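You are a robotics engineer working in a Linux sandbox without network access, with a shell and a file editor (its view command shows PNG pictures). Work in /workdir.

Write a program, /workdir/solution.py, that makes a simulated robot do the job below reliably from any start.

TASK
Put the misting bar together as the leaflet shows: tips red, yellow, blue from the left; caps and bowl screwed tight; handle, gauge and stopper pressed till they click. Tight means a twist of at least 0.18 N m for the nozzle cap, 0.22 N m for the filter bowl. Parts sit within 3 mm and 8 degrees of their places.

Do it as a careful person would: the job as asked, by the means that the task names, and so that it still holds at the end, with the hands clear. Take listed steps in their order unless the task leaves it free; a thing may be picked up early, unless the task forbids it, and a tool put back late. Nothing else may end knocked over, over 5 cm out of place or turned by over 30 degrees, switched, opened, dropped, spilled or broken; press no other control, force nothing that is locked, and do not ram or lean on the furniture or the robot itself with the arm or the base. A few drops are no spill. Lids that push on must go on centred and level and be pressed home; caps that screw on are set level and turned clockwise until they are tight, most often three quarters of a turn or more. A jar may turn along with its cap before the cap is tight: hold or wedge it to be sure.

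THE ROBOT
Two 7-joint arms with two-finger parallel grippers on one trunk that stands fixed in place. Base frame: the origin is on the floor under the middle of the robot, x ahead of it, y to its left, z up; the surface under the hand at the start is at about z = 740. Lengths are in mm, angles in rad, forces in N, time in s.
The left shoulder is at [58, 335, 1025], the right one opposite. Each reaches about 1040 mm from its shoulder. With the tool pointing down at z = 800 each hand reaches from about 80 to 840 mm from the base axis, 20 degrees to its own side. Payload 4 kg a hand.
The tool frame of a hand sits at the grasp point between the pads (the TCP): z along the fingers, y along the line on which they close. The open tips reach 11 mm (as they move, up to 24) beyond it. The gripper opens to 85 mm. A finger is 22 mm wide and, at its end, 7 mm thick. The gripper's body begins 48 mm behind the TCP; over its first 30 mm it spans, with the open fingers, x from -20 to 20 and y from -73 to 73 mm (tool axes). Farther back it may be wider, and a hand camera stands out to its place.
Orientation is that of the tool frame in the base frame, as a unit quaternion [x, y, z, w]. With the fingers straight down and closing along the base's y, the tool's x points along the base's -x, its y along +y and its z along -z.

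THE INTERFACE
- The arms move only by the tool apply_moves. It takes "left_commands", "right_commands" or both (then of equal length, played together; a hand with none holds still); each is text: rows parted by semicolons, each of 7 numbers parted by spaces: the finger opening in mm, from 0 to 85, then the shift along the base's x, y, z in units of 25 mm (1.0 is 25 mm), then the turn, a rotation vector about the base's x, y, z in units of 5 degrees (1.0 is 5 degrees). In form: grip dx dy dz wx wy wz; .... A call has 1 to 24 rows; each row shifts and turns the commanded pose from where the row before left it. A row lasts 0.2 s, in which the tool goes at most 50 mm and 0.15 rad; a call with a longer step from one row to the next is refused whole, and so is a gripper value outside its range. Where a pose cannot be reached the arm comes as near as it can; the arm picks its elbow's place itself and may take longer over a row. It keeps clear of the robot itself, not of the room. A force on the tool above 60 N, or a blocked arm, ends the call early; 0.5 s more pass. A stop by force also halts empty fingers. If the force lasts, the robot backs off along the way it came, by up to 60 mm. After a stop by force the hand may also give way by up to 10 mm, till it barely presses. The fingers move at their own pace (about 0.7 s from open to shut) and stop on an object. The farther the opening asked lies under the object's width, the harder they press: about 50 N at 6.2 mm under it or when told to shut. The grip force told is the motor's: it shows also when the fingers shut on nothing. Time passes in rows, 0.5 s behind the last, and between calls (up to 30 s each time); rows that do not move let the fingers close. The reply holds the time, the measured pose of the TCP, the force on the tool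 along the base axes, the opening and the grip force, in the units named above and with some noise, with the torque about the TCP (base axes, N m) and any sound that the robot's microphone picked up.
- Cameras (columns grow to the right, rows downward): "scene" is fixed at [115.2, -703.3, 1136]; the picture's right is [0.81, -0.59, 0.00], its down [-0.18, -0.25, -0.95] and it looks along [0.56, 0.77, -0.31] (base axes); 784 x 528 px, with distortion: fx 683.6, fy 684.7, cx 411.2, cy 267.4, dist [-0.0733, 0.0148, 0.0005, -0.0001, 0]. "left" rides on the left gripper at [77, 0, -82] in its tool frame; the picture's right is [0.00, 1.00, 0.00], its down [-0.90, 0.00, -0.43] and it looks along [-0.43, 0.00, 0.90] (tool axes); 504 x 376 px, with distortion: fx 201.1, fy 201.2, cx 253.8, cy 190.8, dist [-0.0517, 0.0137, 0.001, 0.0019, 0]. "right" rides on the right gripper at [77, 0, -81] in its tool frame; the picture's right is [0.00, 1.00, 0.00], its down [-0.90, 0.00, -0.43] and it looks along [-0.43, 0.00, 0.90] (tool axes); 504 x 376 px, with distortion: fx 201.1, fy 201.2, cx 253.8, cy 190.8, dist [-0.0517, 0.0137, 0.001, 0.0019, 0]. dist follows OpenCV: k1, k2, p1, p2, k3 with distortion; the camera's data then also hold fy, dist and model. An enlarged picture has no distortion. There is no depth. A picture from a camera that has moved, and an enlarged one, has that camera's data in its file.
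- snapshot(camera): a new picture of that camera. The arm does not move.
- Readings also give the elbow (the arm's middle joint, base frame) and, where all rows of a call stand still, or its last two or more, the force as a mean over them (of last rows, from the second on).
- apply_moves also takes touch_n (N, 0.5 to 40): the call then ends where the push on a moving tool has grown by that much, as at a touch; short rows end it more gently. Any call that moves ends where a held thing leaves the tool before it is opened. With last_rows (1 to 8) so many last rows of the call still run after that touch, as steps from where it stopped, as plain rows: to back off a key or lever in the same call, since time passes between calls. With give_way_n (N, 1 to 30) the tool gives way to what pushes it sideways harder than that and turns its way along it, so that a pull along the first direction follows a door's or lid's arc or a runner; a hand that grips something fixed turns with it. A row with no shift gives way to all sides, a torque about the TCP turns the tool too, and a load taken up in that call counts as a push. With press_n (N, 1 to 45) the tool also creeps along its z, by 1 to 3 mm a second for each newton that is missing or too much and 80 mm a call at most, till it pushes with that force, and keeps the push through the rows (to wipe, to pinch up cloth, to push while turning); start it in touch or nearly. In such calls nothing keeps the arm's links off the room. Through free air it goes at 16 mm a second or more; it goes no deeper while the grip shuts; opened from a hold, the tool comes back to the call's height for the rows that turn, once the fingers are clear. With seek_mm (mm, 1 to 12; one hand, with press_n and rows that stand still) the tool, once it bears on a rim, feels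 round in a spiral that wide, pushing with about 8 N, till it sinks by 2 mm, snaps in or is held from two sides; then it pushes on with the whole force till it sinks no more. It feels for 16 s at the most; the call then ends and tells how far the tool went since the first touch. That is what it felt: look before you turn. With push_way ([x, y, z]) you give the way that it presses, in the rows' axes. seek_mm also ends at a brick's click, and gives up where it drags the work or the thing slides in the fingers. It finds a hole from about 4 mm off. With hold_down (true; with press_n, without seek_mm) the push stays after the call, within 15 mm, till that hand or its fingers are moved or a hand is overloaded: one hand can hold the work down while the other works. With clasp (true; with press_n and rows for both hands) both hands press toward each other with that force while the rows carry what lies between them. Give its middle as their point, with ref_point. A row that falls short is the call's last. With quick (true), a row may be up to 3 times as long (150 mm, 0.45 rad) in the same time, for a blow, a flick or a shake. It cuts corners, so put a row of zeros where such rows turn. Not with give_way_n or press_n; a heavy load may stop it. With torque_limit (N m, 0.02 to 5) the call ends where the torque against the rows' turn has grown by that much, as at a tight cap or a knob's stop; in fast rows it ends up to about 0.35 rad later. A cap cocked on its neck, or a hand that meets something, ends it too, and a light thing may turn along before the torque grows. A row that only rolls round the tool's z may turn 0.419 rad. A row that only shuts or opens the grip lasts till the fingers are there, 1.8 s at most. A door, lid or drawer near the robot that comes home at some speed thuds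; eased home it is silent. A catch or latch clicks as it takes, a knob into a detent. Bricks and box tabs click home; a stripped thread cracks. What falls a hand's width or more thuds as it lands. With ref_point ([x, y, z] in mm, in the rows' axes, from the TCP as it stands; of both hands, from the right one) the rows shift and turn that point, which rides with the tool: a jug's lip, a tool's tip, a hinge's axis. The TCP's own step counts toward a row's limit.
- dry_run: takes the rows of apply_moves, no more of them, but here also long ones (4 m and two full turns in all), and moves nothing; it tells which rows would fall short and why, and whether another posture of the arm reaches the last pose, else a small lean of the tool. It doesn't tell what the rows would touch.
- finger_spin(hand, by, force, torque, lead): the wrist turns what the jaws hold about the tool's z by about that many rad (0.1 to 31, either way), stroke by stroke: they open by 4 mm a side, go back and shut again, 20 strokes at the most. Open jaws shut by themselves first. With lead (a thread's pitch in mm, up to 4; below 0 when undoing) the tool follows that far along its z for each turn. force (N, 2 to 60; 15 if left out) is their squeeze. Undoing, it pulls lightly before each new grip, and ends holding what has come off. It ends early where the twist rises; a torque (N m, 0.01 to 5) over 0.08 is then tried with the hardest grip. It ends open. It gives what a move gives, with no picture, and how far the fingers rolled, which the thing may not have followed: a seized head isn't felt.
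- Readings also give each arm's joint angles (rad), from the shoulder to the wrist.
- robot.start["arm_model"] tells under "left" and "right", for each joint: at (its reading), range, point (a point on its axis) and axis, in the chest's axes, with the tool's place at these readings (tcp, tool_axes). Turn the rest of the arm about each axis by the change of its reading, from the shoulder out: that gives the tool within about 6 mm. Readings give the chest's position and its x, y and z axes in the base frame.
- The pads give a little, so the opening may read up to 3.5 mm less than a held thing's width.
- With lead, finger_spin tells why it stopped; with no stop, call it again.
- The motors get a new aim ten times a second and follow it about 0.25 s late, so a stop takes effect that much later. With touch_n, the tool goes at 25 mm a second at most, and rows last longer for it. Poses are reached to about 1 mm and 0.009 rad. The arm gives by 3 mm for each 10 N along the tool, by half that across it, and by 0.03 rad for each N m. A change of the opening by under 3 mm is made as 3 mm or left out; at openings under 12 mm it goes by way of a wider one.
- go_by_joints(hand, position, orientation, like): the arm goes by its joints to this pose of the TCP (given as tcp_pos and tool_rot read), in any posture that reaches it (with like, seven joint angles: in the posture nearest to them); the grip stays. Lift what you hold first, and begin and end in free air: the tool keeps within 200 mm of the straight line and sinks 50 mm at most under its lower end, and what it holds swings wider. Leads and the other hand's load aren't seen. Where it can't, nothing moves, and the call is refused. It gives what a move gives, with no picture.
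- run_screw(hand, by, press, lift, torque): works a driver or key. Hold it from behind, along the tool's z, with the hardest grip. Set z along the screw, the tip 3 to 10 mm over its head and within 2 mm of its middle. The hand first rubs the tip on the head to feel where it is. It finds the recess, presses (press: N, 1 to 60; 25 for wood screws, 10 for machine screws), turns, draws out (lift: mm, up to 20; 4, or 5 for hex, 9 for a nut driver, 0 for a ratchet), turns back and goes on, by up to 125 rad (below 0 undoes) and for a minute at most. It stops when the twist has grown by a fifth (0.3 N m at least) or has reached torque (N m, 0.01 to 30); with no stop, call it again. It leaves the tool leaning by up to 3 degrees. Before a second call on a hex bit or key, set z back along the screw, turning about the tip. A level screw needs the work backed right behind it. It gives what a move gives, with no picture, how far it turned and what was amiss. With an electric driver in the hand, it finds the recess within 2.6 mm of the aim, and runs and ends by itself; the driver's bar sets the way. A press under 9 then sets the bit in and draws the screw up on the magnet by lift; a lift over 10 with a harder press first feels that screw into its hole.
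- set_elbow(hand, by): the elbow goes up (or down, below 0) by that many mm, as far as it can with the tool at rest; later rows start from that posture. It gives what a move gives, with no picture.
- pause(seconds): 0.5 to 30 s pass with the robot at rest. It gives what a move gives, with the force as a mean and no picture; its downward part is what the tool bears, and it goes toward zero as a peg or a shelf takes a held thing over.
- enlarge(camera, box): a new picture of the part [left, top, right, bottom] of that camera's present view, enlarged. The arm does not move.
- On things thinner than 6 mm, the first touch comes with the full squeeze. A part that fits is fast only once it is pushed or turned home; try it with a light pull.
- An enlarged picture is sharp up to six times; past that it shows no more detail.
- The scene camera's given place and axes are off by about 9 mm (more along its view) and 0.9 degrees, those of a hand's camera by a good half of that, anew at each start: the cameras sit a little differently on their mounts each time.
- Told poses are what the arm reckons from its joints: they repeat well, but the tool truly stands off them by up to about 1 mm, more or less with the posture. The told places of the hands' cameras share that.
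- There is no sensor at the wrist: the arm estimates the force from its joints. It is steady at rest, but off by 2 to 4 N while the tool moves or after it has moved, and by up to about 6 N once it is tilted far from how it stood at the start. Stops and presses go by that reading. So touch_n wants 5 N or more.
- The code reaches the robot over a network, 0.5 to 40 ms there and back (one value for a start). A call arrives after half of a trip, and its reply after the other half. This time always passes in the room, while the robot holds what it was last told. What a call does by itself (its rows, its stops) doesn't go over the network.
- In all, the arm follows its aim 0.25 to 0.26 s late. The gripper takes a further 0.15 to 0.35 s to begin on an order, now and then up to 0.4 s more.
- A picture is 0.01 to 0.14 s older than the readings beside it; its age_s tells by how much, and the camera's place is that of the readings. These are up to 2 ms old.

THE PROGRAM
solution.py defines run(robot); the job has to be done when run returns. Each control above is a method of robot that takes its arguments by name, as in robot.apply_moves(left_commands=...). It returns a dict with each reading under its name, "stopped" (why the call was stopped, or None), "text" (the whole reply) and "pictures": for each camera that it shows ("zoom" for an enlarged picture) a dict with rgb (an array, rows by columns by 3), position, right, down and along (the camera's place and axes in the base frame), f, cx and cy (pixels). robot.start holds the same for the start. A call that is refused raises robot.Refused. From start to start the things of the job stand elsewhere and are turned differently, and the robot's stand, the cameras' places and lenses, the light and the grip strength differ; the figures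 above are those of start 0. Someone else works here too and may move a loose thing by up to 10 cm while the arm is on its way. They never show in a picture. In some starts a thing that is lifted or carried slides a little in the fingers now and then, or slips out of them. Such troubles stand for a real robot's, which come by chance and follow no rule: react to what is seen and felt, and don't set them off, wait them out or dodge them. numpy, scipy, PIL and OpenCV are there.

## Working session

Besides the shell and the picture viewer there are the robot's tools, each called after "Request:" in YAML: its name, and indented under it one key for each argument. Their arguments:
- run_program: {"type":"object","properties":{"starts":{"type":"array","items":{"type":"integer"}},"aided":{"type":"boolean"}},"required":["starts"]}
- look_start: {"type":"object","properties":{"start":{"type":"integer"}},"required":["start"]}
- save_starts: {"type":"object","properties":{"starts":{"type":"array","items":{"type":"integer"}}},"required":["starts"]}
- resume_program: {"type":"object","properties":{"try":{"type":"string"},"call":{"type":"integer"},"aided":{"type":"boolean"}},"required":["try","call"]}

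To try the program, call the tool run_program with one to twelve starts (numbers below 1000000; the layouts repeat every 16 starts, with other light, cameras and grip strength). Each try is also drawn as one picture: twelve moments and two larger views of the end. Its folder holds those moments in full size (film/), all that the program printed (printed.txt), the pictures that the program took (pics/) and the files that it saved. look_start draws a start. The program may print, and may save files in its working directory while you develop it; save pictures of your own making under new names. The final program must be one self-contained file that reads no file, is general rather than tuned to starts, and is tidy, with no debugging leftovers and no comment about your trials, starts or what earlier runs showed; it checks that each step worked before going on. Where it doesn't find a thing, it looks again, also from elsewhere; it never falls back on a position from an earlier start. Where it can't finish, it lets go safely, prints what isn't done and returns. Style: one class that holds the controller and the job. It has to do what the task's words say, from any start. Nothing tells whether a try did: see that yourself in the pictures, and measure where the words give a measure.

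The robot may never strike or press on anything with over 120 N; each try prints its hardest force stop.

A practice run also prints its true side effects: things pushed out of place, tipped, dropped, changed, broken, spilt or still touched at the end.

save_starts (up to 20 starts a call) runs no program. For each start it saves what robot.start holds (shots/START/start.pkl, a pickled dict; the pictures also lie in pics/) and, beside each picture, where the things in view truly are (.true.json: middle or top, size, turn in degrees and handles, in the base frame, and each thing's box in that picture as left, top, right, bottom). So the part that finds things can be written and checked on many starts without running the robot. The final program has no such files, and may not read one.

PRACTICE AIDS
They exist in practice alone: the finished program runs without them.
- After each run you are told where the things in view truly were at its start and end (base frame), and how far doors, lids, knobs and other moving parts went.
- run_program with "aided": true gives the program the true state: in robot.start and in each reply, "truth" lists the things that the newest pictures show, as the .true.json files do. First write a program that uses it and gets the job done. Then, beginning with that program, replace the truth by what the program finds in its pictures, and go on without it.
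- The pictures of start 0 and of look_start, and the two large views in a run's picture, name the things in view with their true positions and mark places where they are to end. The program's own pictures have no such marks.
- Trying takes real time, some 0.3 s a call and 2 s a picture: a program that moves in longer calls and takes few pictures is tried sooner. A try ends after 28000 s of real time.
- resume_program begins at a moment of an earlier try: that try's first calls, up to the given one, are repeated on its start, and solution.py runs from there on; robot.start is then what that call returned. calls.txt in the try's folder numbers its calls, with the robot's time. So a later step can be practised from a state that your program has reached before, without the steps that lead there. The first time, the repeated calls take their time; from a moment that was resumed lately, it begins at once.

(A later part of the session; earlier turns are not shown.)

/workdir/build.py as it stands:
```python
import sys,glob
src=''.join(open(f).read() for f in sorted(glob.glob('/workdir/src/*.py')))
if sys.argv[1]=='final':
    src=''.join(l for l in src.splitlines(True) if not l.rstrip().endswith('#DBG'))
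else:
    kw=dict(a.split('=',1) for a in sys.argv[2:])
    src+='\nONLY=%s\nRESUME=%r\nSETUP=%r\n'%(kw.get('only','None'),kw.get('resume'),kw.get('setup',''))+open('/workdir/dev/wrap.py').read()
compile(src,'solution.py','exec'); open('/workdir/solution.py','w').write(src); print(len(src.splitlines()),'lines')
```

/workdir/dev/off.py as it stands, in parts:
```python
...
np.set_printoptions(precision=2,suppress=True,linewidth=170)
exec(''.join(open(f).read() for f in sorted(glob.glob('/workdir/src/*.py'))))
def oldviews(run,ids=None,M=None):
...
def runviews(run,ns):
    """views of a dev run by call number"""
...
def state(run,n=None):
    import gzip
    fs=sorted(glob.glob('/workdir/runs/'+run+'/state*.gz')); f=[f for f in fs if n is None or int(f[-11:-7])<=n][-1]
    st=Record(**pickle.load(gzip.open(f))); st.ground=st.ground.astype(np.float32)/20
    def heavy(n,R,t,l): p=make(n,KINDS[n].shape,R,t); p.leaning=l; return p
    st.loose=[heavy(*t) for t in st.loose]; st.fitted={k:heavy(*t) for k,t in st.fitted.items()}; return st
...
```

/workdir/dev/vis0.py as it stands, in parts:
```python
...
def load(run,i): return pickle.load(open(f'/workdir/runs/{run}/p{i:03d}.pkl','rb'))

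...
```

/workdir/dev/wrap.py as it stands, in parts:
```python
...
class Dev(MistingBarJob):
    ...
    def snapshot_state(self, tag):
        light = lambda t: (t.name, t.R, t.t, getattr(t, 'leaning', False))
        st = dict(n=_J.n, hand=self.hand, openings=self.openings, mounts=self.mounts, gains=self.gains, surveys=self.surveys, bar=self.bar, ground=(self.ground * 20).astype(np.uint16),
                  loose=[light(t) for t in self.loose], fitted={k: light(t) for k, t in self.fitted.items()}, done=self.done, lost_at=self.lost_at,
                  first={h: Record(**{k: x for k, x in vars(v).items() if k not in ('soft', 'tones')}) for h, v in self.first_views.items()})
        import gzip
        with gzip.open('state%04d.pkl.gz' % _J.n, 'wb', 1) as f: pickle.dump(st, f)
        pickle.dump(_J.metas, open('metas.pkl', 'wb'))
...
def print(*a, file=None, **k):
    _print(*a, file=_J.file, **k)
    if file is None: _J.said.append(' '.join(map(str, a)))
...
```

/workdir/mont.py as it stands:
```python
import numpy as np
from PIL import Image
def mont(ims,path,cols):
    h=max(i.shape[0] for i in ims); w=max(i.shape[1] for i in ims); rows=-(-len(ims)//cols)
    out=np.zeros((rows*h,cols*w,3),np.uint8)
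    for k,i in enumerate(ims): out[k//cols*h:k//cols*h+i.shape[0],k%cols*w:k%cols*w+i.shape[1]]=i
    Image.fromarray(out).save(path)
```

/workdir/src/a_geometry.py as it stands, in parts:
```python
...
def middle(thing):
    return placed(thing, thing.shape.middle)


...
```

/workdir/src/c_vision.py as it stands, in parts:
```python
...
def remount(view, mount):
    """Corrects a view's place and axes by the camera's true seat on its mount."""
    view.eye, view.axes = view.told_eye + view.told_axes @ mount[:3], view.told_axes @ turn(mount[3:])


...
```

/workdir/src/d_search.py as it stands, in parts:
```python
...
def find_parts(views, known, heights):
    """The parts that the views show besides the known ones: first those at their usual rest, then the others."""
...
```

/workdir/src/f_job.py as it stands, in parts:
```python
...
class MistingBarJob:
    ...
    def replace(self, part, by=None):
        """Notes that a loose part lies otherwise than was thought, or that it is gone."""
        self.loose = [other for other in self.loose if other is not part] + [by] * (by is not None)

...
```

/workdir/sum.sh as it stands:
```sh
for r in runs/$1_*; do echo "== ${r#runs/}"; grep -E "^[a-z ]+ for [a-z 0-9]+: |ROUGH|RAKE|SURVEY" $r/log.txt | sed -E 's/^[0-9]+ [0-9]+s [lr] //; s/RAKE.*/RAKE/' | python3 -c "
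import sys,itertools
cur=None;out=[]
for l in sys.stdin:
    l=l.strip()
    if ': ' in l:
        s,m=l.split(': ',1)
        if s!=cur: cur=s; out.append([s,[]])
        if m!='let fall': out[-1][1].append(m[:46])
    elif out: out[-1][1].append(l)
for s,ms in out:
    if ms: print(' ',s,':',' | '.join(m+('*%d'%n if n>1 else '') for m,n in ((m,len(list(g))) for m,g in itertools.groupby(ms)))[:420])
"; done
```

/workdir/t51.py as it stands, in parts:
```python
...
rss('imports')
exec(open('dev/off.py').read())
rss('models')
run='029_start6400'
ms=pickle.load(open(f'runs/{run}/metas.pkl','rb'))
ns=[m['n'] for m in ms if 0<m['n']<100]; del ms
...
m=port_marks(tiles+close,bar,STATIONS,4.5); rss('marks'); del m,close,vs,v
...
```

```bash
cd /workdir && sed -i "s/('soft', 'tones')/('soft', 'shade')/" dev/wrap.py && python3 t51.py | grep -v "^$" | head -24 | cut -c1-110
cat > t52.py <<'E'
import sys
src=open('dev/off.py').read().replace('/workdir/src/','/workdir/'+sys.argv[1]+'/'); exec(src)
out={}
runs=[r.split('/')[1] for r in sorted(glob.glob('runs/02[4-9]*/metas.pkl'))]
for run in runs:
    ms=pickle.load(open(f'runs/{run}/metas.pkl','rb'))
    if ms[0]['n']>0 or len(out)>=14: continue
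    ns=[m['n'] for m in ms if 0<m['n']][:42]; st=state(run,125); vs=runviews(run,ns)
    for v in vs: remount(v,st.mounts[v.hand])
    P=find_parts([v for v in vs if v.f>300],[],st.ground.copy())
    out[run]=sorted((p.name,*middle(p).round(-1),*middle(p),p.score) for p in P)
pickle.dump(out,open('v/%s.pkl'%sys.argv[1],'wb'))
E
python3 t52.py src & python3 t52.py src_bak_0500; wait; python3 - <<'E'
import pickle,numpy as np
a,b=(pickle.load(open('/workdir/v/%s.pkl'%s,'rb')) for s in ('src','src_bak_0500'))
for r in a:
    if len(a[r])!=len(b[r]): print(r,len(a[r]),len(b[r])); continue
    d=np.array([x[4:] for x in a[r]])-np.array([x[4:] for x in b[r]]); print(r,len(d),np.abs(d[:,:3]).max().round(2),d[:,3].min().round(3),d[:,3].max().round(3),round(min(x[-1] for x in a[r]),2))
E
```

```text
imports        anon 42 MB peak anon 42 MB cpu 0.5
models         anon 87 MB peak anon 101 MB cpu 0.8
views          anon 161 MB peak anon 161 MB cpu 5.6
find_bar       anon 184 MB peak anon 184 MB cpu 6.2
marks          anon 220 MB peak anon 220 MB cpu 7.1
hm             anon 221 MB peak anon 221 MB cpu 7.1
behind         anon 221 MB peak anon 221 MB cpu 14.1
hm             anon 221 MB peak anon 221 MB cpu 14.2
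parts          anon 236 MB peak anon 236 MB cpu 27.2
16 33
         5515929 function calls (5506301 primitive calls) in 18.563 seconds
   Ordered by: internal time
   List reduced from 245 to 12 due to restriction <12>
   ncalls  tottime  percall  cumtime  percall filename:lineno(function)
    18450    2.499    0.000    3.748    0.000 <string>:463(pixels)
    57385    1.677    0.000    1.820    0.000 <string>:358(project)
    18475    1.461    0.000    1.870    0.000 <string>:373(lookup)
   214146    1.425    0.000    1.425    0.000 {method 'reduce' of 'numpy.ufunc' objects}
    17128    1.378    0.000    3.390    0.000 <string>:378(visible)
     7723    1.011    0.000    3.304    0.000 <string>:153(outline)
    20149    0.894    0.000    1.744    0.000 <string>:136(inside)
    17128    0.631    0.000    0.665    0.000 <string>:248(blocked)
    12624    0.537    0.000    0.782    0.000 <string>:425(colour_map)
026_start4802 16 0.06 -0.007 0.007 0.7
026_start4807 16 0.0 -0.006 0.008 0.73
029_start6400 16 0.0 -0.004 0.007 0.71
029_start6403 16 0.35 -0.011 0.006 0.66
029_start6405 16 0.01 -0.01 0.01 0.74
029_start6408 16 0.0 -0.005 0.005 0.69
029_start6412 16 0.0 -0.004 0.007 0.68
029_start6414 16 0.0 -0.002 0.006 0.7
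```

View /workdir/runs/030_start69212/film.png

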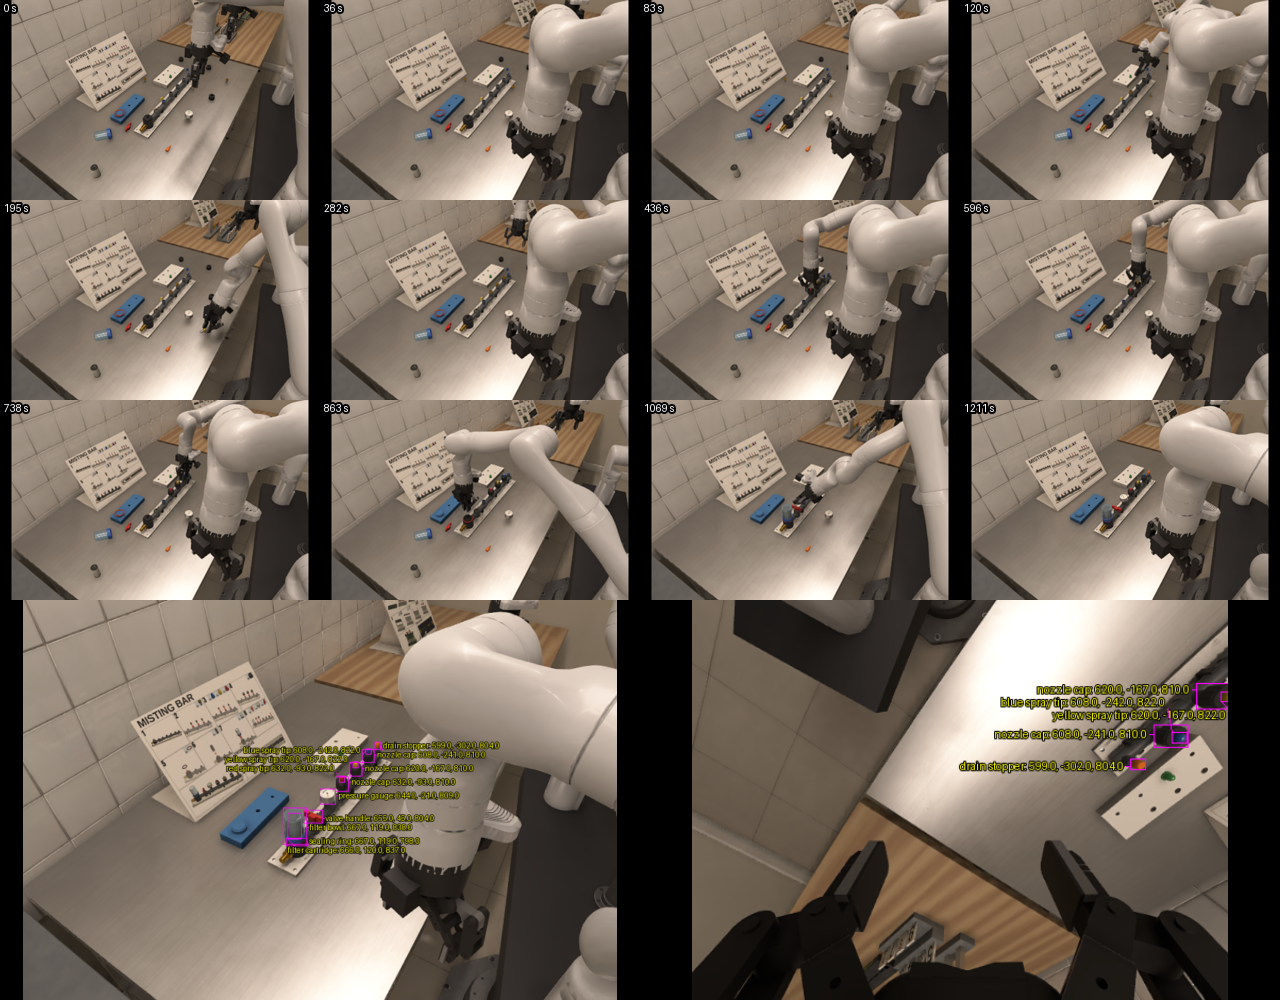

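```bash
cd /workdir && head -3 runs/030_start69212/calls.txt | cut -c1-250; grep -n -v "apply_moves\|enlarge\|snapshot" runs/030_start69212/calls.txt | grep -v dry_run | cut -c1-200; cat t39.py
```

```text
1 0.1 s dry_run
2 2.9 s apply_moves
3 2.9 s dry_run
209:209 223.1 s go_by_joints
284:284 320.5 s go_by_joints
694:694 1079.2 s go_by_joints
exec(open('dev/off.py').read())
run=sys.argv[1]; ms=[m['n'] for m in pickle.load(open(f'runs/{run}/metas.pkl','rb'))]
ns=[max(m for m in ms if m<=int(a)) for a in sys.argv[2:]]
ims=[cv2.resize(picture(v),None,fx=.7,fy=.7) for v in runviews(run,ns)]
mont(ims,'v/a.png',min(len(ims),3)); print(ns)
```

```bash
cd /workdir && python3 build.py final >/dev/null && cp solution.py final_v2.py && python3 build.py dev setup=drops; rm -rf runs/00[1-7]_*/pics runs/01*_*/pics
```

```text
2074 lines
```

Request:
run_program:
  starts: [8001,8002,8004,8006,8007,8009,8010,8011,8013,8015]
  aided: true

```text
start 8001: the program ran to its end; ended at 2474 s after 2268 calls; force stops 0; side effects: mist cap1 on the floor; mist tip blue on the floor; picture: runs/031_start8001/film.png
truly, at the start (base frame, mm): nozzle strainer middle [731.0, -88.0, 754.0], turned 29.0 degrees; nozzle strainer middle [827.0, 187.0, 754.0], turned 110.0 degrees; nozzle strainer middle [828.0, -26.0, 754.0], turned 21.0 degrees; red spray tip middle [659.0, -288.0, 748.0], turned 106.0 degrees; yellow spray tip middle [753.0, -136.0, 752.0], turned 116.0 degrees; blue spray tip middle [798.0, -373.0, 752.0], turned -105.0 degrees; sealing ring middle [722.0, 216.0, 776.0], turned -72.0 degrees; filter cartridge middle [500.0, 196.0, 769.0], turned -177.0 degrees; nozzle cap middle [536.0, -403.0, 752.0], turned -51.0 degrees; nozzle cap middle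 [624.0, -338.0, 752.0], turned 11.0 degrees; nozzle cap middle [879.0, 4.0, 752.0], turned 9.0 degrees; filter bowl middle [764.0, 351.0, 764.0], turned 25.0 degrees; valve handle middle [543.0, -72.0, 749.0], turned -132.0 degrees; pressure gauge middle [486.0, 454.0, 761.0], turned -167.0 degrees; drain stopper middle [936.0, -91.0, 747.0], turned 58.0 degrees; green spray tip middle [809.0, -199.0, 770.0], turned -77.0 degrees
truly, at the end (base frame, mm): nozzle strainer middle [703.0, -202.0, 802.0], turned 34.0 degrees; red spray tip middle [669.0, -55.0, 822.0], turned -120.0 degrees; yellow spray tip middle [687.0, -128.0, 822.0], turned -80.0 degrees; filter cartridge middle [621.0, 154.0, 837.0], turned 63.0 degrees; nozzle cap middle [669.0, -55.0, 810.0], turned -70.0 degrees; nozzle cap middle [686.0, -128.0, 810.0], turned 169.0 degrees; filter bowl middle [621.0, 155.0, 838.0], turned 97.0 degrees; valve handle middle [638.0, 82.0, 804.0], turned -77.0 degrees; pressure gauge middle [653.0, 16.0, 809.0], turned -77.0 degrees; drain stopper middle [716.0, -261.0, 804.0], turned 135.0 degrees
45 mishaps; Not done: blue tip at nozzle 3, cap at nozzle 3

start 8002: the program ran to its end; ended at 2784 s after 2359 calls; force stops 0; side effects: none; picture: runs/031_start8002/film.png
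truly, at the start (base frame, mm): nozzle strainer middle [440.0, -307.0, 754.0], turned -132.0 degrees; nozzle strainer middle [457.0, -539.0, 754.0], turned -168.0 degrees; nozzle strainer middle [772.0, -212.0, 754.0], turned 126.0 degrees; red spray tip middle [760.0, -424.0, 748.0], turned 82.0 degrees; yellow spray tip middle [765.0, -341.0, 752.0], turned -142.0 degrees; blue spray tip middle [665.0, -525.0, 752.0], turned 88.0 degrees; sealing ring middle [754.0, 4.0, 776.0], turned -91.0 degrees; filter cartridge middle [493.0, 52.0, 769.0], turned 114.0 degrees; nozzle cap middle [468.0, -199.0, 752.0], turned -59.0 degrees; nozzle cap middle [537.0, -427.0, 752.0], turned 3.0 degrees; nozzle cap middle [735.0, -506.0, 752.0], turned -162.0 degrees; filter bowl middle [541.0, 242.0, 764.0], turned 55.0 degrees; valve handle middle [648.0, -186.0, 749.0], turned 172.0 degrees; pressure gauge middle [662.0, -91.0, 761.0], turned 170.0 degrees; drain stopper middle [701.0, -238.0, 747.0], turned 136.0 degrees; green spray tip middle [632.0, -348.0, 770.0], turned -99.0 degrees
truly, at the end (base frame, mm): nozzle strainer middle [580.0, -152.0, 802.0], turned -138.0 degrees; nozzle strainer middle [568.0, -226.0, 802.0], turned 50.0 degrees; red spray tip middle [580.0, -152.0, 822.0], turned -127.0 degrees; yellow spray tip middle [568.0, -226.0, 822.0], turned -144.0 degrees; blue spray tip middle [554.0, -300.0, 822.0], turned -81.0 degrees; sealing ring middle [618.0, 60.0, 798.0], turned -31.0 degrees; filter cartridge middle [618.0, 60.0, 837.0], turned 113.0 degrees; nozzle cap middle [580.0, -152.0, 810.0], turned -85.0 degrees; nozzle cap middle [538.0, -52.0, 756.0], turned 57.0 degrees; nozzle cap middle [554.0, -300.0, 810.0], turned -24.0 degrees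; filter bowl middle [618.0, 60.0, 838.0], turned -98.0 degrees; valve handle middle [605.0, -14.0, 804.0], turned 80.0 degrees; pressure gauge middle [593.0, -80.0, 809.0], turned -100.0 degrees; drain stopper middle [544.0, -360.0, 804.0], turned -72.0 degrees; green spray tip middle [632.0, -348.0, 770.0], turned -99.0 degrees
55 mishaps; Not done: cap at nozzle 2

start 8004: the program ran to its end; ended at 2125 s after 1767 calls; force stops 0; side effects: none; picture: runs/031_start8004/film.png
truly, at the start (base frame, mm): nozzle strainer middle [489.0, 84.0, 753.0], turned 161.0 degrees; nozzle strainer middle [483.0, -174.0, 754.0], turned -33.0 degrees; nozzle strainer middle [730.0, 170.0, 754.0], turned 150.0 degrees; red spray tip middle [690.0, -325.0, 752.0], turned -16.0 degrees; yellow spray tip middle [764.0, -120.0, 752.0], turned -172.0 degrees; blue spray tip middle [639.0, -361.0, 752.0], turned -102.0 degrees; sealing ring middle [637.0, 314.0, 776.0], turned -84.0 degrees; filter cartridge middle [520.0, 304.0, 769.0], turned 76.0 degrees; nozzle cap middle [350.0, -113.0, 752.0], turned -35.0 degrees; nozzle cap middle [289.0, -178.0, 752.0], turned 88.0 degrees; nozzle cap middle [459.0, -63.0, 752.0], turned -82.0 degrees; filter bowl middle [757.0, 406.0, 764.0], turned 146.0 degrees; valve handle middle [719.0, 304.0, 749.0], turned 10.0 degrees; pressure gauge middle [438.0, 64.0, 761.0], turned -161.0 degrees; drain stopper middle [443.0, 159.0, 747.0], turned 7.0 degrees; green spray tip middle [642.0, -166.0, 770.0], turned -90.0 degrees
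truly, at the end (base frame, mm): 
35 mishaps; The misting bar is complete.

start 8006: the program ran to its end; ended at 2357 s after 2241 calls; force stops 0; side effects: none; picture: runs/031_start8006/film.png
truly, at the start (base frame, mm): nozzle strainer middle [739.0, -323.0, 754.0], turned -126.0 degrees; nozzle strainer middle [534.0, -103.0, 754.0], turned 20.0 degrees; nozzle strainer middle [760.0, 35.0, 754.0], turned 78.0 degrees; red spray tip middle [804.0, -250.0, 770.0], turned -78.0 degrees; yellow spray tip middle [666.0, -193.0, 764.0], turned -99.0 degrees; blue spray tip middle [794.0, -398.0, 752.0], turned 96.0 degrees; sealing ring middle [697.0, 254.0, 776.0], turned -78.0 degrees; filter cartridge middle [404.0, 76.0, 769.0], turned 162.0 degrees; nozzle cap middle [712.0, -429.0, 752.0], turned 112.0 degrees; nozzle cap middle [544.0, -245.0, 752.0], turned 76.0 degrees; nozzle cap middle [556.0, -348.0, 752.0], turned -101.0 degrees; filter bowl middle [614.0, 480.0, 764.0], turned -98.0 degrees; valve handle middle [459.0, -90.0, 749.0], turned 145.0 degrees; pressure gauge middle [533.0, 284.0, 761.0], turned 121.0 degrees; drain stopper middle [663.0, 325.0, 747.0], turned 3.0 degrees; gauge holder middle [712.0, 187.0, 758.0], turned -78.0 degrees
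truly, at the end (base frame, mm): red spray tip middle [624.0, -43.0, 822.0], turned -56.0 degrees; blue spray tip middle [642.0, -193.0, 822.0], turned -133.0 degrees; sealing ring middle [598.0, 170.0, 798.0], turned 58.0 degrees; filter cartridge middle [599.0, 171.0, 837.0], turned -101.0 degrees; nozzle cap middle [641.0, -192.0, 810.0], turned 127.0 degrees; nozzle cap middle [635.0, -116.0, 823.0], turned 72.0 degrees; nozzle cap middle [624.0, -43.0, 810.0], turned -111.0 degrees; filter bowl middle [599.0, 170.0, 838.0], turned 135.0 degrees; valve handle middle [607.0, 96.0, 804.0], turned -83.0 degrees; pressure gauge middle [615.0, 29.0, 809.0], turned -84.0 degrees; drain stopper middle [649.0, -253.0, 804.0], turned 130.0 degrees
41 mishaps; Not done: strainer at nozzle 2, yellow tip at nozzle 2, cap at nozzle 2

start 8007: the program ran to its end; ended at 2608 s after 2963 calls; force stops 0; side effects: mist tip yellow on the floor; mist seal on the floor; picture: runs/031_start8007/film.png
truly, at the start (base frame, mm): nozzle strainer middle [481.0, -168.0, 754.0], turned 133.0 degrees; nozzle strainer middle [776.0, -134.0, 754.0], turned 10.0 degrees; nozzle strainer middle [652.0, -160.0, 754.0], turned -41.0 degrees; red spray tip middle [677.0, -322.0, 752.0], turned -8.0 degrees; yellow spray tip middle [760.0, -178.0, 752.0], turned -115.0 degrees; blue spray tip middle [582.0, -401.0, 752.0], turned -90.0 degrees; sealing ring middle [703.0, 148.0, 776.0], turned -85.0 degrees; filter cartridge middle [369.0, 254.0, 769.0], turned 44.0 degrees; nozzle cap middle [380.0, -364.0, 752.0], turned 37.0 degrees; nozzle cap middle [496.0, -353.0, 752.0], turned 122.0 degrees; nozzle cap middle [671.0, -490.0, 752.0], turned -44.0 degrees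; filter bowl middle [429.0, 53.0, 764.0], turned 23.0 degrees; valve handle middle [563.0, 259.0, 749.0], turned 55.0 degrees; pressure gauge middle [792.0, -26.0, 761.0], turned 121.0 degrees; drain stopper middle [506.0, -252.0, 747.0], turned 156.0 degrees; green spray tip middle [718.0, -283.0, 770.0], turned -85.0 degrees
truly, at the end (base frame, mm): nozzle strainer middle [606.0, -196.0, 802.0], turned 160.0 degrees; red spray tip middle [599.0, -121.0, 822.0], turned 103.0 degrees; blue spray tip middle [612.0, -271.0, 822.0], turned -92.0 degrees; filter cartridge middle [369.0, 254.0, 769.0], turned 44.0 degrees; nozzle cap middle [345.0, -24.0, 756.0], turned -81.0 degrees; nozzle cap middle [612.0, -271.0, 810.0], turned 59.0 degrees; nozzle cap middle [598.0, -122.0, 810.0], turned -19.0 degrees; filter bowl middle [428.0, 58.0, 764.0], turned 21.0 degrees; valve handle middle [585.0, 18.0, 804.0], turned 96.0 degrees; pressure gauge middle [592.0, -49.0, 809.0], turned -86.0 degrees; drain stopper middle [618.0, -332.0, 804.0], turned -164.0 degrees
66 mishaps; Not done: yellow tip at nozzle 2, cap at nozzle 2, ring at filter, cartridge at filter, bowl at filter

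start 8009: the program ran to its end; ended at 2116 s after 1672 calls; force stops 0; side effects: none; picture: runs/031_start8009/film.png
truly, at the start (base frame, mm): nozzle strainer middle [618.0, -104.0, 754.0], turned 28.0 degrees; nozzle strainer middle [557.0, -22.0, 754.0], turned 96.0 degrees; nozzle strainer middle [870.0, 191.0, 754.0], turned -128.0 degrees; red spray tip middle [736.0, -99.0, 764.0], turned -147.0 degrees; yellow spray tip middle [818.0, 99.0, 752.0], turned 104.0 degrees; blue spray tip middle [756.0, -168.0, 752.0], turned 51.0 degrees; sealing ring middle [749.0, 393.0, 776.0], turned -69.0 degrees; filter cartridge middle [457.0, 190.0, 769.0], turned -111.0 degrees; nozzle cap middle [723.0, -273.0, 752.0], turned -94.0 degrees; nozzle cap middle [701.0, -185.0, 752.0], turned 47.0 degrees; nozzle cap middle [729.0, 96.0, 752.0], turned -53.0 degrees; filter bowl middle [484.0, 366.0, 764.0], turned 154.0 degrees; valve handle middle [827.0, 121.0, 749.0], turned -159.0 degrees; pressure gauge middle [653.0, 385.0, 761.0], turned -152.0 degrees; drain stopper middle [517.0, 163.0, 747.0], turned -1.0 degrees
truly, at the end (base frame, mm): red spray tip middle [658.0, 104.0, 822.0], turned 118.0 degrees; yellow spray tip middle [674.0, 31.0, 822.0], turned -173.0 degrees; blue spray tip middle [691.0, -42.0, 822.0], turned -1.0 degrees; sealing ring middle [610.0, 314.0, 798.0], turned 82.0 degrees; filter cartridge middle [610.0, 314.0, 837.0], turned 94.0 degrees; nozzle cap middle [658.0, 104.0, 810.0], turned -95.0 degrees; nozzle cap middle [691.0, -43.0, 810.0], turned -41.0 degrees; nozzle cap middle [675.0, 31.0, 810.0], turned -85.0 degrees; filter bowl middle [610.0, 313.0, 838.0], turned 67.0 degrees; valve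 handle middle [627.0, 240.0, 804.0], turned -77.0 degrees; pressure gauge middle [642.0, 175.0, 809.0], turned -77.0 degrees; drain stopper middle [705.0, -102.0, 804.0], turned -51.0 degrees
30 mishaps; The misting bar is complete.

start 8010: the program ran to its end; ended at 2105 s after 1725 calls; force stops 0; side effects: none; picture: runs/031_start8010/film.png
truly, at the start (base frame, mm): nozzle strainer middle [943.0, -35.0, 754.0], turned 30.0 degrees; nozzle strainer middle [776.0, 273.0, 754.0], turned -163.0 degrees; nozzle strainer middle [502.0, 2.0, 754.0], turned 9.0 degrees; red spray tip middle [698.0, -8.0, 752.0], turned 47.0 degrees; yellow spray tip middle [721.0, 130.0, 752.0], turned -109.0 degrees; blue spray tip middle [608.0, -99.0, 752.0], turned 154.0 degrees; sealing ring middle [719.0, 530.0, 776.0], turned -92.0 degrees; filter cartridge middle [356.0, 408.0, 769.0], turned -158.0 degrees; nozzle cap middle [520.0, 141.0, 752.0], turned -107.0 degrees; nozzle cap middle [662.0, -192.0, 752.0], turned 8.0 degrees; nozzle cap middle [739.0, 204.0, 752.0], turned 8.0 degrees; filter bowl middle [544.0, 634.0, 764.0], turned 76.0 degrees; valve handle middle [465.0, 307.0, 749.0], turned -83.0 degrees; pressure gauge middle [467.0, 514.0, 761.0], turned 121.0 degrees; drain stopper middle [563.0, 518.0, 747.0], turned 39.0 degrees; gauge holder middle [716.0, 462.0, 758.0], turned -92.0 degrees
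truly, at the end (base frame, mm): red spray tip middle [602.0, 204.0, 822.0], turned -2.0 degrees; yellow spray tip middle [615.0, 129.0, 822.0], turned 144.0 degrees; blue spray tip middle [629.0, 56.0, 822.0], turned 94.0 degrees; sealing ring middle [564.0, 415.0, 798.0], turned 63.0 degrees; filter cartridge middle [565.0, 415.0, 837.0], turned 119.0 degrees; nozzle cap middle [602.0, 203.0, 810.0], turned -72.0 degrees; nozzle cap middle [616.0, 129.0, 810.0], turned -120.0 degrees; nozzle cap middle [629.0, 56.0, 810.0], turned -100.0 degrees; filter bowl middle [564.0, 415.0, 838.0], turned -56.0 degrees; valve handle middle [577.0, 341.0, 804.0], turned 98.0 degrees; pressure gauge middle [589.0, 275.0, 809.0], turned -80.0 degrees; drain stopper middle [640.0, -4.0, 804.0], turned -79.0 degrees
33 mishaps; The misting bar is complete.

start 8011: the program ran to its end; ended at 3074 s after 3174 calls; force stops 0; side effects: mist cap2 on the floor; mist tip red on the floor; picture: runs/031_start8011/film.png
truly, at the start (base frame, mm): nozzle strainer middle [438.0, 59.0, 754.0], turned 137.0 degrees; nozzle strainer middle [538.0, -241.0, 754.0], turned 14.0 degrees; nozzle strainer middle [611.0, -244.0, 754.0], turned -130.0 degrees; red spray tip middle [735.0, -144.0, 752.0], turned -159.0 degrees; yellow spray tip middle [651.0, 34.0, 752.0], turned -155.0 degrees; blue spray tip middle [791.0, -157.0, 752.0], turned -68.0 degrees; sealing ring middle [684.0, 400.0, 776.0], turned -84.0 degrees; filter cartridge middle [397.0, 324.0, 769.0], turned 134.0 degrees; nozzle cap middle [475.0, -171.0, 752.0], turned 126.0 degrees; nozzle cap middle [486.0, 65.0, 752.0], turned 105.0 degrees; nozzle cap middle [699.0, 122.0, 752.0], turned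 99.0 degrees; filter bowl middle [520.0, 508.0, 764.0], turned 13.0 degrees; valve handle middle [476.0, 284.0, 749.0], turned -168.0 degrees; pressure gauge middle [458.0, 129.0, 761.0], turned 162.0 degrees; drain stopper middle [769.0, 382.0, 747.0], turned -169.0 degrees; gauge holder middle [691.0, 332.0, 758.0], turned -84.0 degrees
truly, at the end (base frame, mm): nozzle strainer middle [572.0, 125.0, 802.0], turned -145.0 degrees; yellow spray tip middle [572.0, 50.0, 822.0], turned 17.0 degrees; blue spray tip middle [572.0, -25.0, 822.0], turned 18.0 degrees; sealing ring middle [571.0, 340.0, 798.0], turned 171.0 degrees; filter cartridge middle [516.0, 280.0, 761.0], turned -146.0 degrees; nozzle cap middle [572.0, -25.0, 810.0], turned 85.0 degrees; nozzle cap middle [572.0, 50.0, 810.0], turned 72.0 degrees; filter bowl middle [520.0, 508.0, 764.0], turned 13.0 degrees; valve handle middle [571.0, 265.0, 804.0], turned 90.0 degrees; pressure gauge middle [571.0, 198.0, 809.0], turned -90.0 degrees; drain stopper middle [572.0, -86.0, 804.0], turned -103.0 degrees
63 mishaps; Not done: red tip at nozzle 1, cap at nozzle 1, cartridge at filter, bowl at filter

start 8013: the program ran to its end; ended at 2831 s after 2709 calls; force stops 0; side effects: mist cap2 on the floor; picture: runs/031_start8013/film.png
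truly, at the start (base frame, mm): nozzle strainer middle [1017.0, -78.0, 754.0], turned -43.0 degrees; nozzle strainer middle [695.0, -124.0, 754.0], turned -125.0 degrees; nozzle strainer middle [688.0, -289.0, 754.0], turned 143.0 degrees; red spray tip middle [634.0, -79.0, 764.0], turned -51.0 degrees; yellow spray tip middle [741.0, 76.0, 752.0], turned 55.0 degrees; blue spray tip middle [765.0, -194.0, 770.0], turned -86.0 degrees; sealing ring middle [737.0, 423.0, 776.0], turned -83.0 degrees; filter cartridge middle [548.0, 182.0, 769.0], turned -151.0 degrees; nozzle cap middle [535.0, -214.0, 752.0], turned -37.0 degrees; nozzle cap middle [812.0, 72.0, 752.0], turned -18.0 degrees; nozzle cap middle [522.0, -86.0, 752.0], turned -118.0 degrees; filter bowl middle [647.0, 423.0, 764.0], turned 62.0 degrees; valve handle middle [588.0, -61.0, 749.0], turned 177.0 degrees; pressure gauge middle [562.0, 495.0, 761.0], turned -95.0 degrees; drain stopper middle [770.0, 178.0, 747.0], turned -28.0 degrees; gauge holder middle [745.0, 355.0, 758.0], turned -83.0 degrees
truly, at the end (base frame, mm): nozzle strainer middle [665.0, -33.0, 802.0], turned 32.0 degrees; red spray tip middle [645.0, 116.0, 822.0], turned 101.0 degrees; yellow spray tip middle [655.0, 41.0, 822.0], turned 13.0 degrees; blue spray tip middle [665.0, -33.0, 822.0], turned 128.0 degrees; sealing ring middle [617.0, 329.0, 798.0], turned -21.0 degrees; filter cartridge middle [617.0, 329.0, 837.0], turned -29.0 degrees; nozzle cap middle [645.0, 115.0, 810.0], turned -58.0 degrees; nozzle cap middle [655.0, 41.0, 810.0], turned -61.0 degrees; nozzle cap middle [457.0, -327.0, 16.0], turned -104.0 degrees; filter bowl middle [678.0, 293.0, 772.0], turned 68.0 degrees; valve handle middle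 [627.0, 254.0, 804.0], turned -84.0 degrees; pressure gauge middle [636.0, 188.0, 809.0], turned -84.0 degrees; drain stopper middle [672.0, -94.0, 804.0], turned 45.0 degrees
59 mishaps; Not done: cap at nozzle 3, bowl at filter

start 8015: the program ran to its end; ended at 2262 s after 2122 calls; force stops 0; side effects: mist tip yellow on the floor; picture: runs/031_start8015/film.png
truly, at the start (base frame, mm): nozzle strainer middle [421.0, -216.0, 754.0], turned -16.0 degrees; nozzle strainer middle [860.0, -189.0, 754.0], turned -164.0 degrees; nozzle strainer middle [689.0, -502.0, 754.0], turned -9.0 degrees; red spray tip middle [634.0, -384.0, 752.0], turned -161.0 degrees; yellow spray tip middle [774.0, -200.0, 752.0], turned 140.0 degrees; blue spray tip middle [799.0, -448.0, 748.0], turned 39.0 degrees; sealing ring middle [814.0, 153.0, 776.0], turned -82.0 degrees; filter cartridge middle [442.0, 21.0, 769.0], turned 32.0 degrees; nozzle cap middle [575.0, -559.0, 752.0], turned 79.0 degrees; nozzle cap middle [380.0, -305.0, 752.0], turned -30.0 degrees; nozzle cap middle [411.0, -512.0, 752.0], turned -81.0 degrees; filter bowl middle [664.0, 301.0, 764.0], turned -29.0 degrees; valve handle middle [678.0, 190.0, 749.0], turned 60.0 degrees; pressure gauge middle [695.0, -180.0, 761.0], turned 91.0 degrees; drain stopper middle [778.0, -20.0, 747.0], turned -169.0 degrees; green spray tip middle [681.0, -330.0, 770.0], turned -104.0 degrees
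truly, at the end (base frame, mm): nozzle strainer middle [610.0, -218.0, 802.0], turned 162.0 degrees; red spray tip middle [626.0, -144.0, 822.0], turned 66.0 degrees; yellow spray tip middle [79.0, -440.0, 8.0], turned -41.0 degrees; blue spray tip middle [595.0, -292.0, 822.0], turned -53.0 degrees; sealing ring middle [668.0, 66.0, 798.0], turned 29.0 degrees; filter cartridge middle [669.0, 66.0, 837.0], turned -84.0 degrees; nozzle cap middle [626.0, -145.0, 810.0], turned 93.0 degrees; nozzle cap middle [596.0, -292.0, 810.0], turned 19.0 degrees; nozzle cap middle [650.0, 195.0, 756.0], turned 28.0 degrees; filter bowl middle [668.0, 66.0, 838.0], turned 137.0 degrees; valve handle middle [653.0, -7.0, 804.0], turned 80.0 degrees; pressure gauge middle [640.0, -73.0, 809.0], turned -100.0 degrees; drain stopper middle [584.0, -351.0, 804.0], turned -154.0 degrees
43 mishaps; Not done: yellow tip at nozzle 2, cap at nozzle 2
```

```bash
cd /workdir; ./sum.sh 031
```

```text
== 031_start8001
  strainer for nozzle 2 : the strainer isn't in its place
  strainer for nozzle 3 : it lies otherwise than it seemed*2
  red tip for nozzle 1 : the arm fell short*2
  blue tip for nozzle 3 : it lies otherwise than it seemed | the blue tip isn't in its place | SURVEY | it isn't to be seen | the blue tip isn't in its place | SURVEY | it isn't to be seen | the blue tip isn't in its place | SURVEY | it isn't to be seen | the blue tip isn't in its place | SURVEY | RAKE | SURVEY | it isn't to be seen | the blue tip isn't in its place | SURVEY | it isn't to be seen | the blue tip isn't in its place | SURVEY | i
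  cap for nozzle 1 : the cap isn't in its place
  cap for nozzle 2 : it isn't where it was | the yellow tip isn't in its place | it isn't where it was
  ring for filter : the ring isn't in its place
  bowl for filter : the bowl isn't in its place
  handle for valve : ROUGH
  gauge for gauge : the gauge isn't in its place | SURVEY | RAKE | it lies otherwise than it seemed
  stopper for drain : the stopper isn't in its place
== 031_start8002
  strainer for nozzle 1 : the strainer isn't in its place
  strainer for nozzle 2 : the strainer isn't in its place | ROUGH
  strainer for nozzle 3 : the strainer isn't in its place | RAKE*3 | ROUGH
  red tip for nozzle 1 : the arm met something
  yellow tip for nozzle 2 : it lies otherwise than it seemed | the yellow tip isn't in its place
  blue tip for nozzle 3 : the blue tip isn't in its place | RAKE | the part slipped out of the fingers | the yellow tip sits askew
  yellow tip for nozzle 2 : it lies otherwise than it seemed
  cap for nozzle 1 : the cap isn't in its place
  cap for nozzle 2 : the cap isn't in its place | the fingers didn't get hold of it*4 | it isn't where it was*2 | the fingers didn't get hold of it*12
  cap for nozzle 3 : the fingers didn't get hold of it*5
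  ring for filter : it lies otherwise than it seemed
  handle for valve : it lies otherwise than it seemed | the handle isn't in its place
  gauge for gauge : the gauge isn't in its place | it lies otherwise than it seemed*2
== 031_start8004
  strainer for nozzle 1 : the strainer isn't in its place | it lies otherwise than it seemed*2 | it has swung in the fingers
  strainer for nozzle 2 : the strainer isn't in its place
  strainer for nozzle 3 : the strainer isn't in its place | SURVEY
  red tip for nozzle 1 : the red tip isn't in its place | SURVEY | it isn't to be seen | the red tip isn't in its place | it lies otherwise than it seemed | ROUGH
  yellow tip for nozzle 2 : the strainer sits askew | SURVEY | it isn't to be seen | the yellow tip sits askew
  blue tip for nozzle 3 : the blue tip isn't in its place | ROUGH
  ring for filter : the ring isn't in its place
  cartridge for filter : the cartridge isn't in its place
  bowl for filter : it isn't where it was | it lies otherwise than it seemed | the bowl isn't in its place
  handle for valve : ROUGH
  stopper for drain : the stopper isn't in its place
== 031_start8006
  strainer for nozzle 2 : the fingers didn't get hold of it
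  red tip for nozzle 1 : the red tip isn't in its place | SURVEY
  cap for nozzle 2 : the yellow tip isn't in its place
  yellow tip for nozzle 2 : the strainer isn't in its place | SURVEY
  strainer for nozzle 2 : it isn't to be seen | the strainer isn't in its place | ROUGH | it isn't where it was | SURVEY | it isn't to be seen | the strainer isn't in its place | SURVEY | it isn't to be seen | the strainer isn't in its place | SURVEY | it isn't to be seen | the strainer isn't in its place | SURVEY | it isn't to be seen | the strainer isn't in its place | RAKE | SURVEY | it isn't to be seen | the strainer isn't in its place | 
  cap for nozzle 3 : it isn't where it was
  ring for filter : the ring isn't in its place
  handle for valve : the handle isn't in its place | SURVEY | ROUGH
  gauge for gauge : the gauge isn't in its place | SURVEY | it lies otherwise than it seemed
  stopper for drain : the stopper isn't in its place | it lies otherwise than it seemed
== 031_start8007
  strainer for nozzle 1 : the strainer isn't in its place
  strainer for nozzle 3 : it lies otherwise than it seemed*3
  red tip for nozzle 1 : the red tip isn't in its place | ROUGH
  yellow tip for nozzle 2 : the yellow tip isn't in its place | SURVEY | it isn't to be seen | the yellow tip isn't in its place | it isn't where it was | SURVEY | it isn't to be seen | the yellow tip isn't in its place | it isn't where it was | SURVEY | it isn't to be seen | the yellow tip isn't in its place | SURVEY | it isn't to be seen | the yellow tip isn't in its place | SURVEY | it isn't to be seen | the yellow tip isn't in its place | S
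  blue tip for nozzle 3 : the blue tip isn't in its place
  cap for nozzle 3 : the cap isn't in its place
  ring for filter : it lies otherwise than it seemed | the ring isn't in its place | SURVEY | it isn't to be seen | the ring isn't in its place | SURVEY | it isn't to be seen | the ring isn't in its place | SURVEY | it isn't to be seen | the ring isn't in its place | SURVEY | it isn't to be seen | the ring isn't in its place | SURVEY | it isn't to be seen | the ring isn't in its place | SURVEY | it isn't to be seen | the ring isn't in i
  handle for valve : the handle isn't in its place | SURVEY
  gauge for gauge : the gauge isn't in its place | SURVEY | it isn't to be seen | the gauge isn't in its place | SURVEY | it isn't to be seen | the gauge isn't in its place | SURVEY | it isn't to be seen | the gauge isn't in its place | SURVEY | it isn't to be seen | the gauge isn't in its place | SURVEY | it isn't to be seen | the gauge isn't in its place | SURVEY
== 031_start8009
  strainer for nozzle 2 : the strainer isn't in its place | ROUGH
  strainer for nozzle 3 : the part slipped out of the fingers*2 | the strainer isn't in its place
  yellow tip for nozzle 2 : the yellow tip isn't in its place
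  blue tip for nozzle 3 : the blue tip isn't in its place | SURVEY
  cap for nozzle 1 : the part slipped out of the fingers
  cap for nozzle 2 : the cap isn't in its place
  cap for nozzle 3 : it lies otherwise than it seemed | the part slipped out of the fingers
  ring for filter : the ring isn't in its place
  cartridge for filter : the cartridge isn't in its place
  bowl for filter : the bowl isn't in its place | SURVEY | RAKE
  handle for valve : the handle isn't in its place
  gauge for gauge : it lies otherwise than it seemed*2 | the part slipped out of the fingers | it lies otherwise than it seemed
  stopper for drain : the stopper isn't in its place
== 031_start8010
  strainer for nozzle 1 : the strainer isn't in its place
  strainer for nozzle 2 : the strainer isn't in its place
  strainer for nozzle 3 : the strainer isn't in its place
  red tip for nozzle 1 : the red tip isn't in its place
  cap for nozzle 1 : the cap isn't in its place | it isn't where it was
  cap for nozzle 2 : the yellow tip isn't in its place
  yellow tip for nozzle 2 : it lies otherwise than it seemed
  cap for nozzle 2 : it isn't where it was | SURVEY
  ring for filter : the ring sits askew | ROUGH | the ring sits askew | ROUGH | the ring sits askew | ROUGH | the ring sits askew | ROUGH | the ring sits askew | ROUGH | SURVEY
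  cartridge for filter : the cartridge isn't in its place
  bowl for filter : the bowl isn't in its place | SURVEY
  handle for valve : ROUGH
  gauge for gauge : the gauge isn't in its place
  stopper for drain : the stopper isn't in its place
== 031_start8011
  strainer for nozzle 2 : the strainer isn't in its place
  strainer for nozzle 3 : it lies otherwise than it seemed*2 | it isn't where it was | RAKE*2
  red tip for nozzle 1 : the red tip isn't in its place
  yellow tip for nozzle 2 : the yellow tip isn't in its place
  blue tip for nozzle 3 : RAKE*2 | the fingers didn't get hold of it*3 | it lies otherwise than it seemed
  cap for nozzle 1 : the red tip isn't in its place | ROUGH*7 | SURVEY
  red tip for nozzle 1 : it isn't to be seen | the red tip isn't in its place | SURVEY | it isn't to be seen | the red tip isn't in its place | SURVEY | it isn't to be seen | the red tip isn't in its place | SURVEY | it isn't to be seen | the red tip isn't in its place | SURVEY | it isn't to be seen
  cap for nozzle 2 : the cap isn't in its place | it isn't where it was
  cap for nozzle 3 : the cap isn't in its place | it isn't where it was
  ring for filter : it lies otherwise than it seemed | the ring isn't in its place
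  cartridge for filter : the cartridge isn't in its place | SURVEY | it isn't to be seen | the cartridge isn't in its place | SURVEY | it isn't to be seen | the cartridge isn't in its place | SURVEY | it isn't to be seen | the cartridge isn't in its place | SURVEY | it isn't to be seen | the cartridge isn't in its place | it isn't where it was | SURVEY | it isn't where it was | SURVEY | it isn't to be seen | the cartridge isn't in its place 
  handle for valve : the handle isn't in its place
  gauge for gauge : the gauge isn't in its place | SURVEY
  stopper for drain : it lies otherwise than it seemed | the stopper isn't in its place
== 031_start8013
  strainer for nozzle 1 : the strainer isn't in its place
  strainer for nozzle 2 : the strainer isn't in its place | ROUGH
  strainer for nozzle 3 : the strainer isn't in its place
  red tip for nozzle 1 : the red tip isn't in its place
  yellow tip for nozzle 2 : it isn't where it was | the yellow tip isn't in its place | SURVEY
  blue tip for nozzle 3 : the blue tip isn't in its place | SURVEY
  cap for nozzle 1 : it isn't where it was | the cap isn't in its place
  cap for nozzle 3 : it isn't where it was | SURVEY | it isn't to be seen | the cap isn't in its place | it isn't where it was | SURVEY | it isn't to be seen | the cap isn't in its place | SURVEY | it isn't to be seen | the cap isn't in its place | it isn't where it was | SURVEY | it isn't to be seen | the cap isn't in its place | SURVEY | it isn't to be seen | the cap isn't in its place | SURVEY | it isn't to be seen | the cap isn't in 
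  ring for filter : it has swung in the fingers | the ring isn't in its place
  cartridge for filter : the cartridge isn't in its place
  bowl for filter : the bowl isn't in its place | ROUGH | it isn't where it was | the bowl isn't in its place | ROUGH | it isn't where it was | the bowl isn't in its place | ROUGH | the bowl isn't in its place | ROUGH | the bowl isn't in its place | ROUGH | the bowl isn't in its place | ROUGH | the bowl isn't in its place | ROUGH | the bowl isn't in its place | ROUGH | the bowl isn't in its place | ROUGH | the bowl isn't in its place
  handle for valve : ROUGH
  gauge for gauge : ROUGH
  stopper for drain : the stopper isn't in its place
== 031_start8015
  strainer for nozzle 1 : the strainer isn't in its place
  strainer for nozzle 2 : the strainer isn't in its place
  red tip for nozzle 1 : the red tip isn't in its place
  yellow tip for nozzle 2 : SURVEY | it isn't to be seen | the yellow tip isn't in its place | SURVEY | it isn't to be seen | the yellow tip isn't in its place | SURVEY | it isn't to be seen | the yellow tip isn't in its place | SURVEY | it isn't to be seen | the yellow tip isn't in its place | SURVEY | it isn't to be seen | the yellow tip isn't in its place | RAKE | SURVEY | it isn't to be seen | the yellow tip isn't in its place | no hand rea
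  blue tip for nozzle 3 : the blue tip isn't in its place | the arm fell short
  cap for nozzle 1 : the cap isn't in its place
  cap for nozzle 3 : the cap isn't in its place
  ring for filter : the fingers didn't get hold of it | SURVEY | the arm can't get there
  cartridge for filter : the cartridge isn't in its place
  bowl for filter : the cartridge isn't in its place | SURVEY
  cartridge for filter : it isn't to be seen
  handle for valve : the arm can't get there
  gauge for gauge : it lies otherwise than it seemed
```

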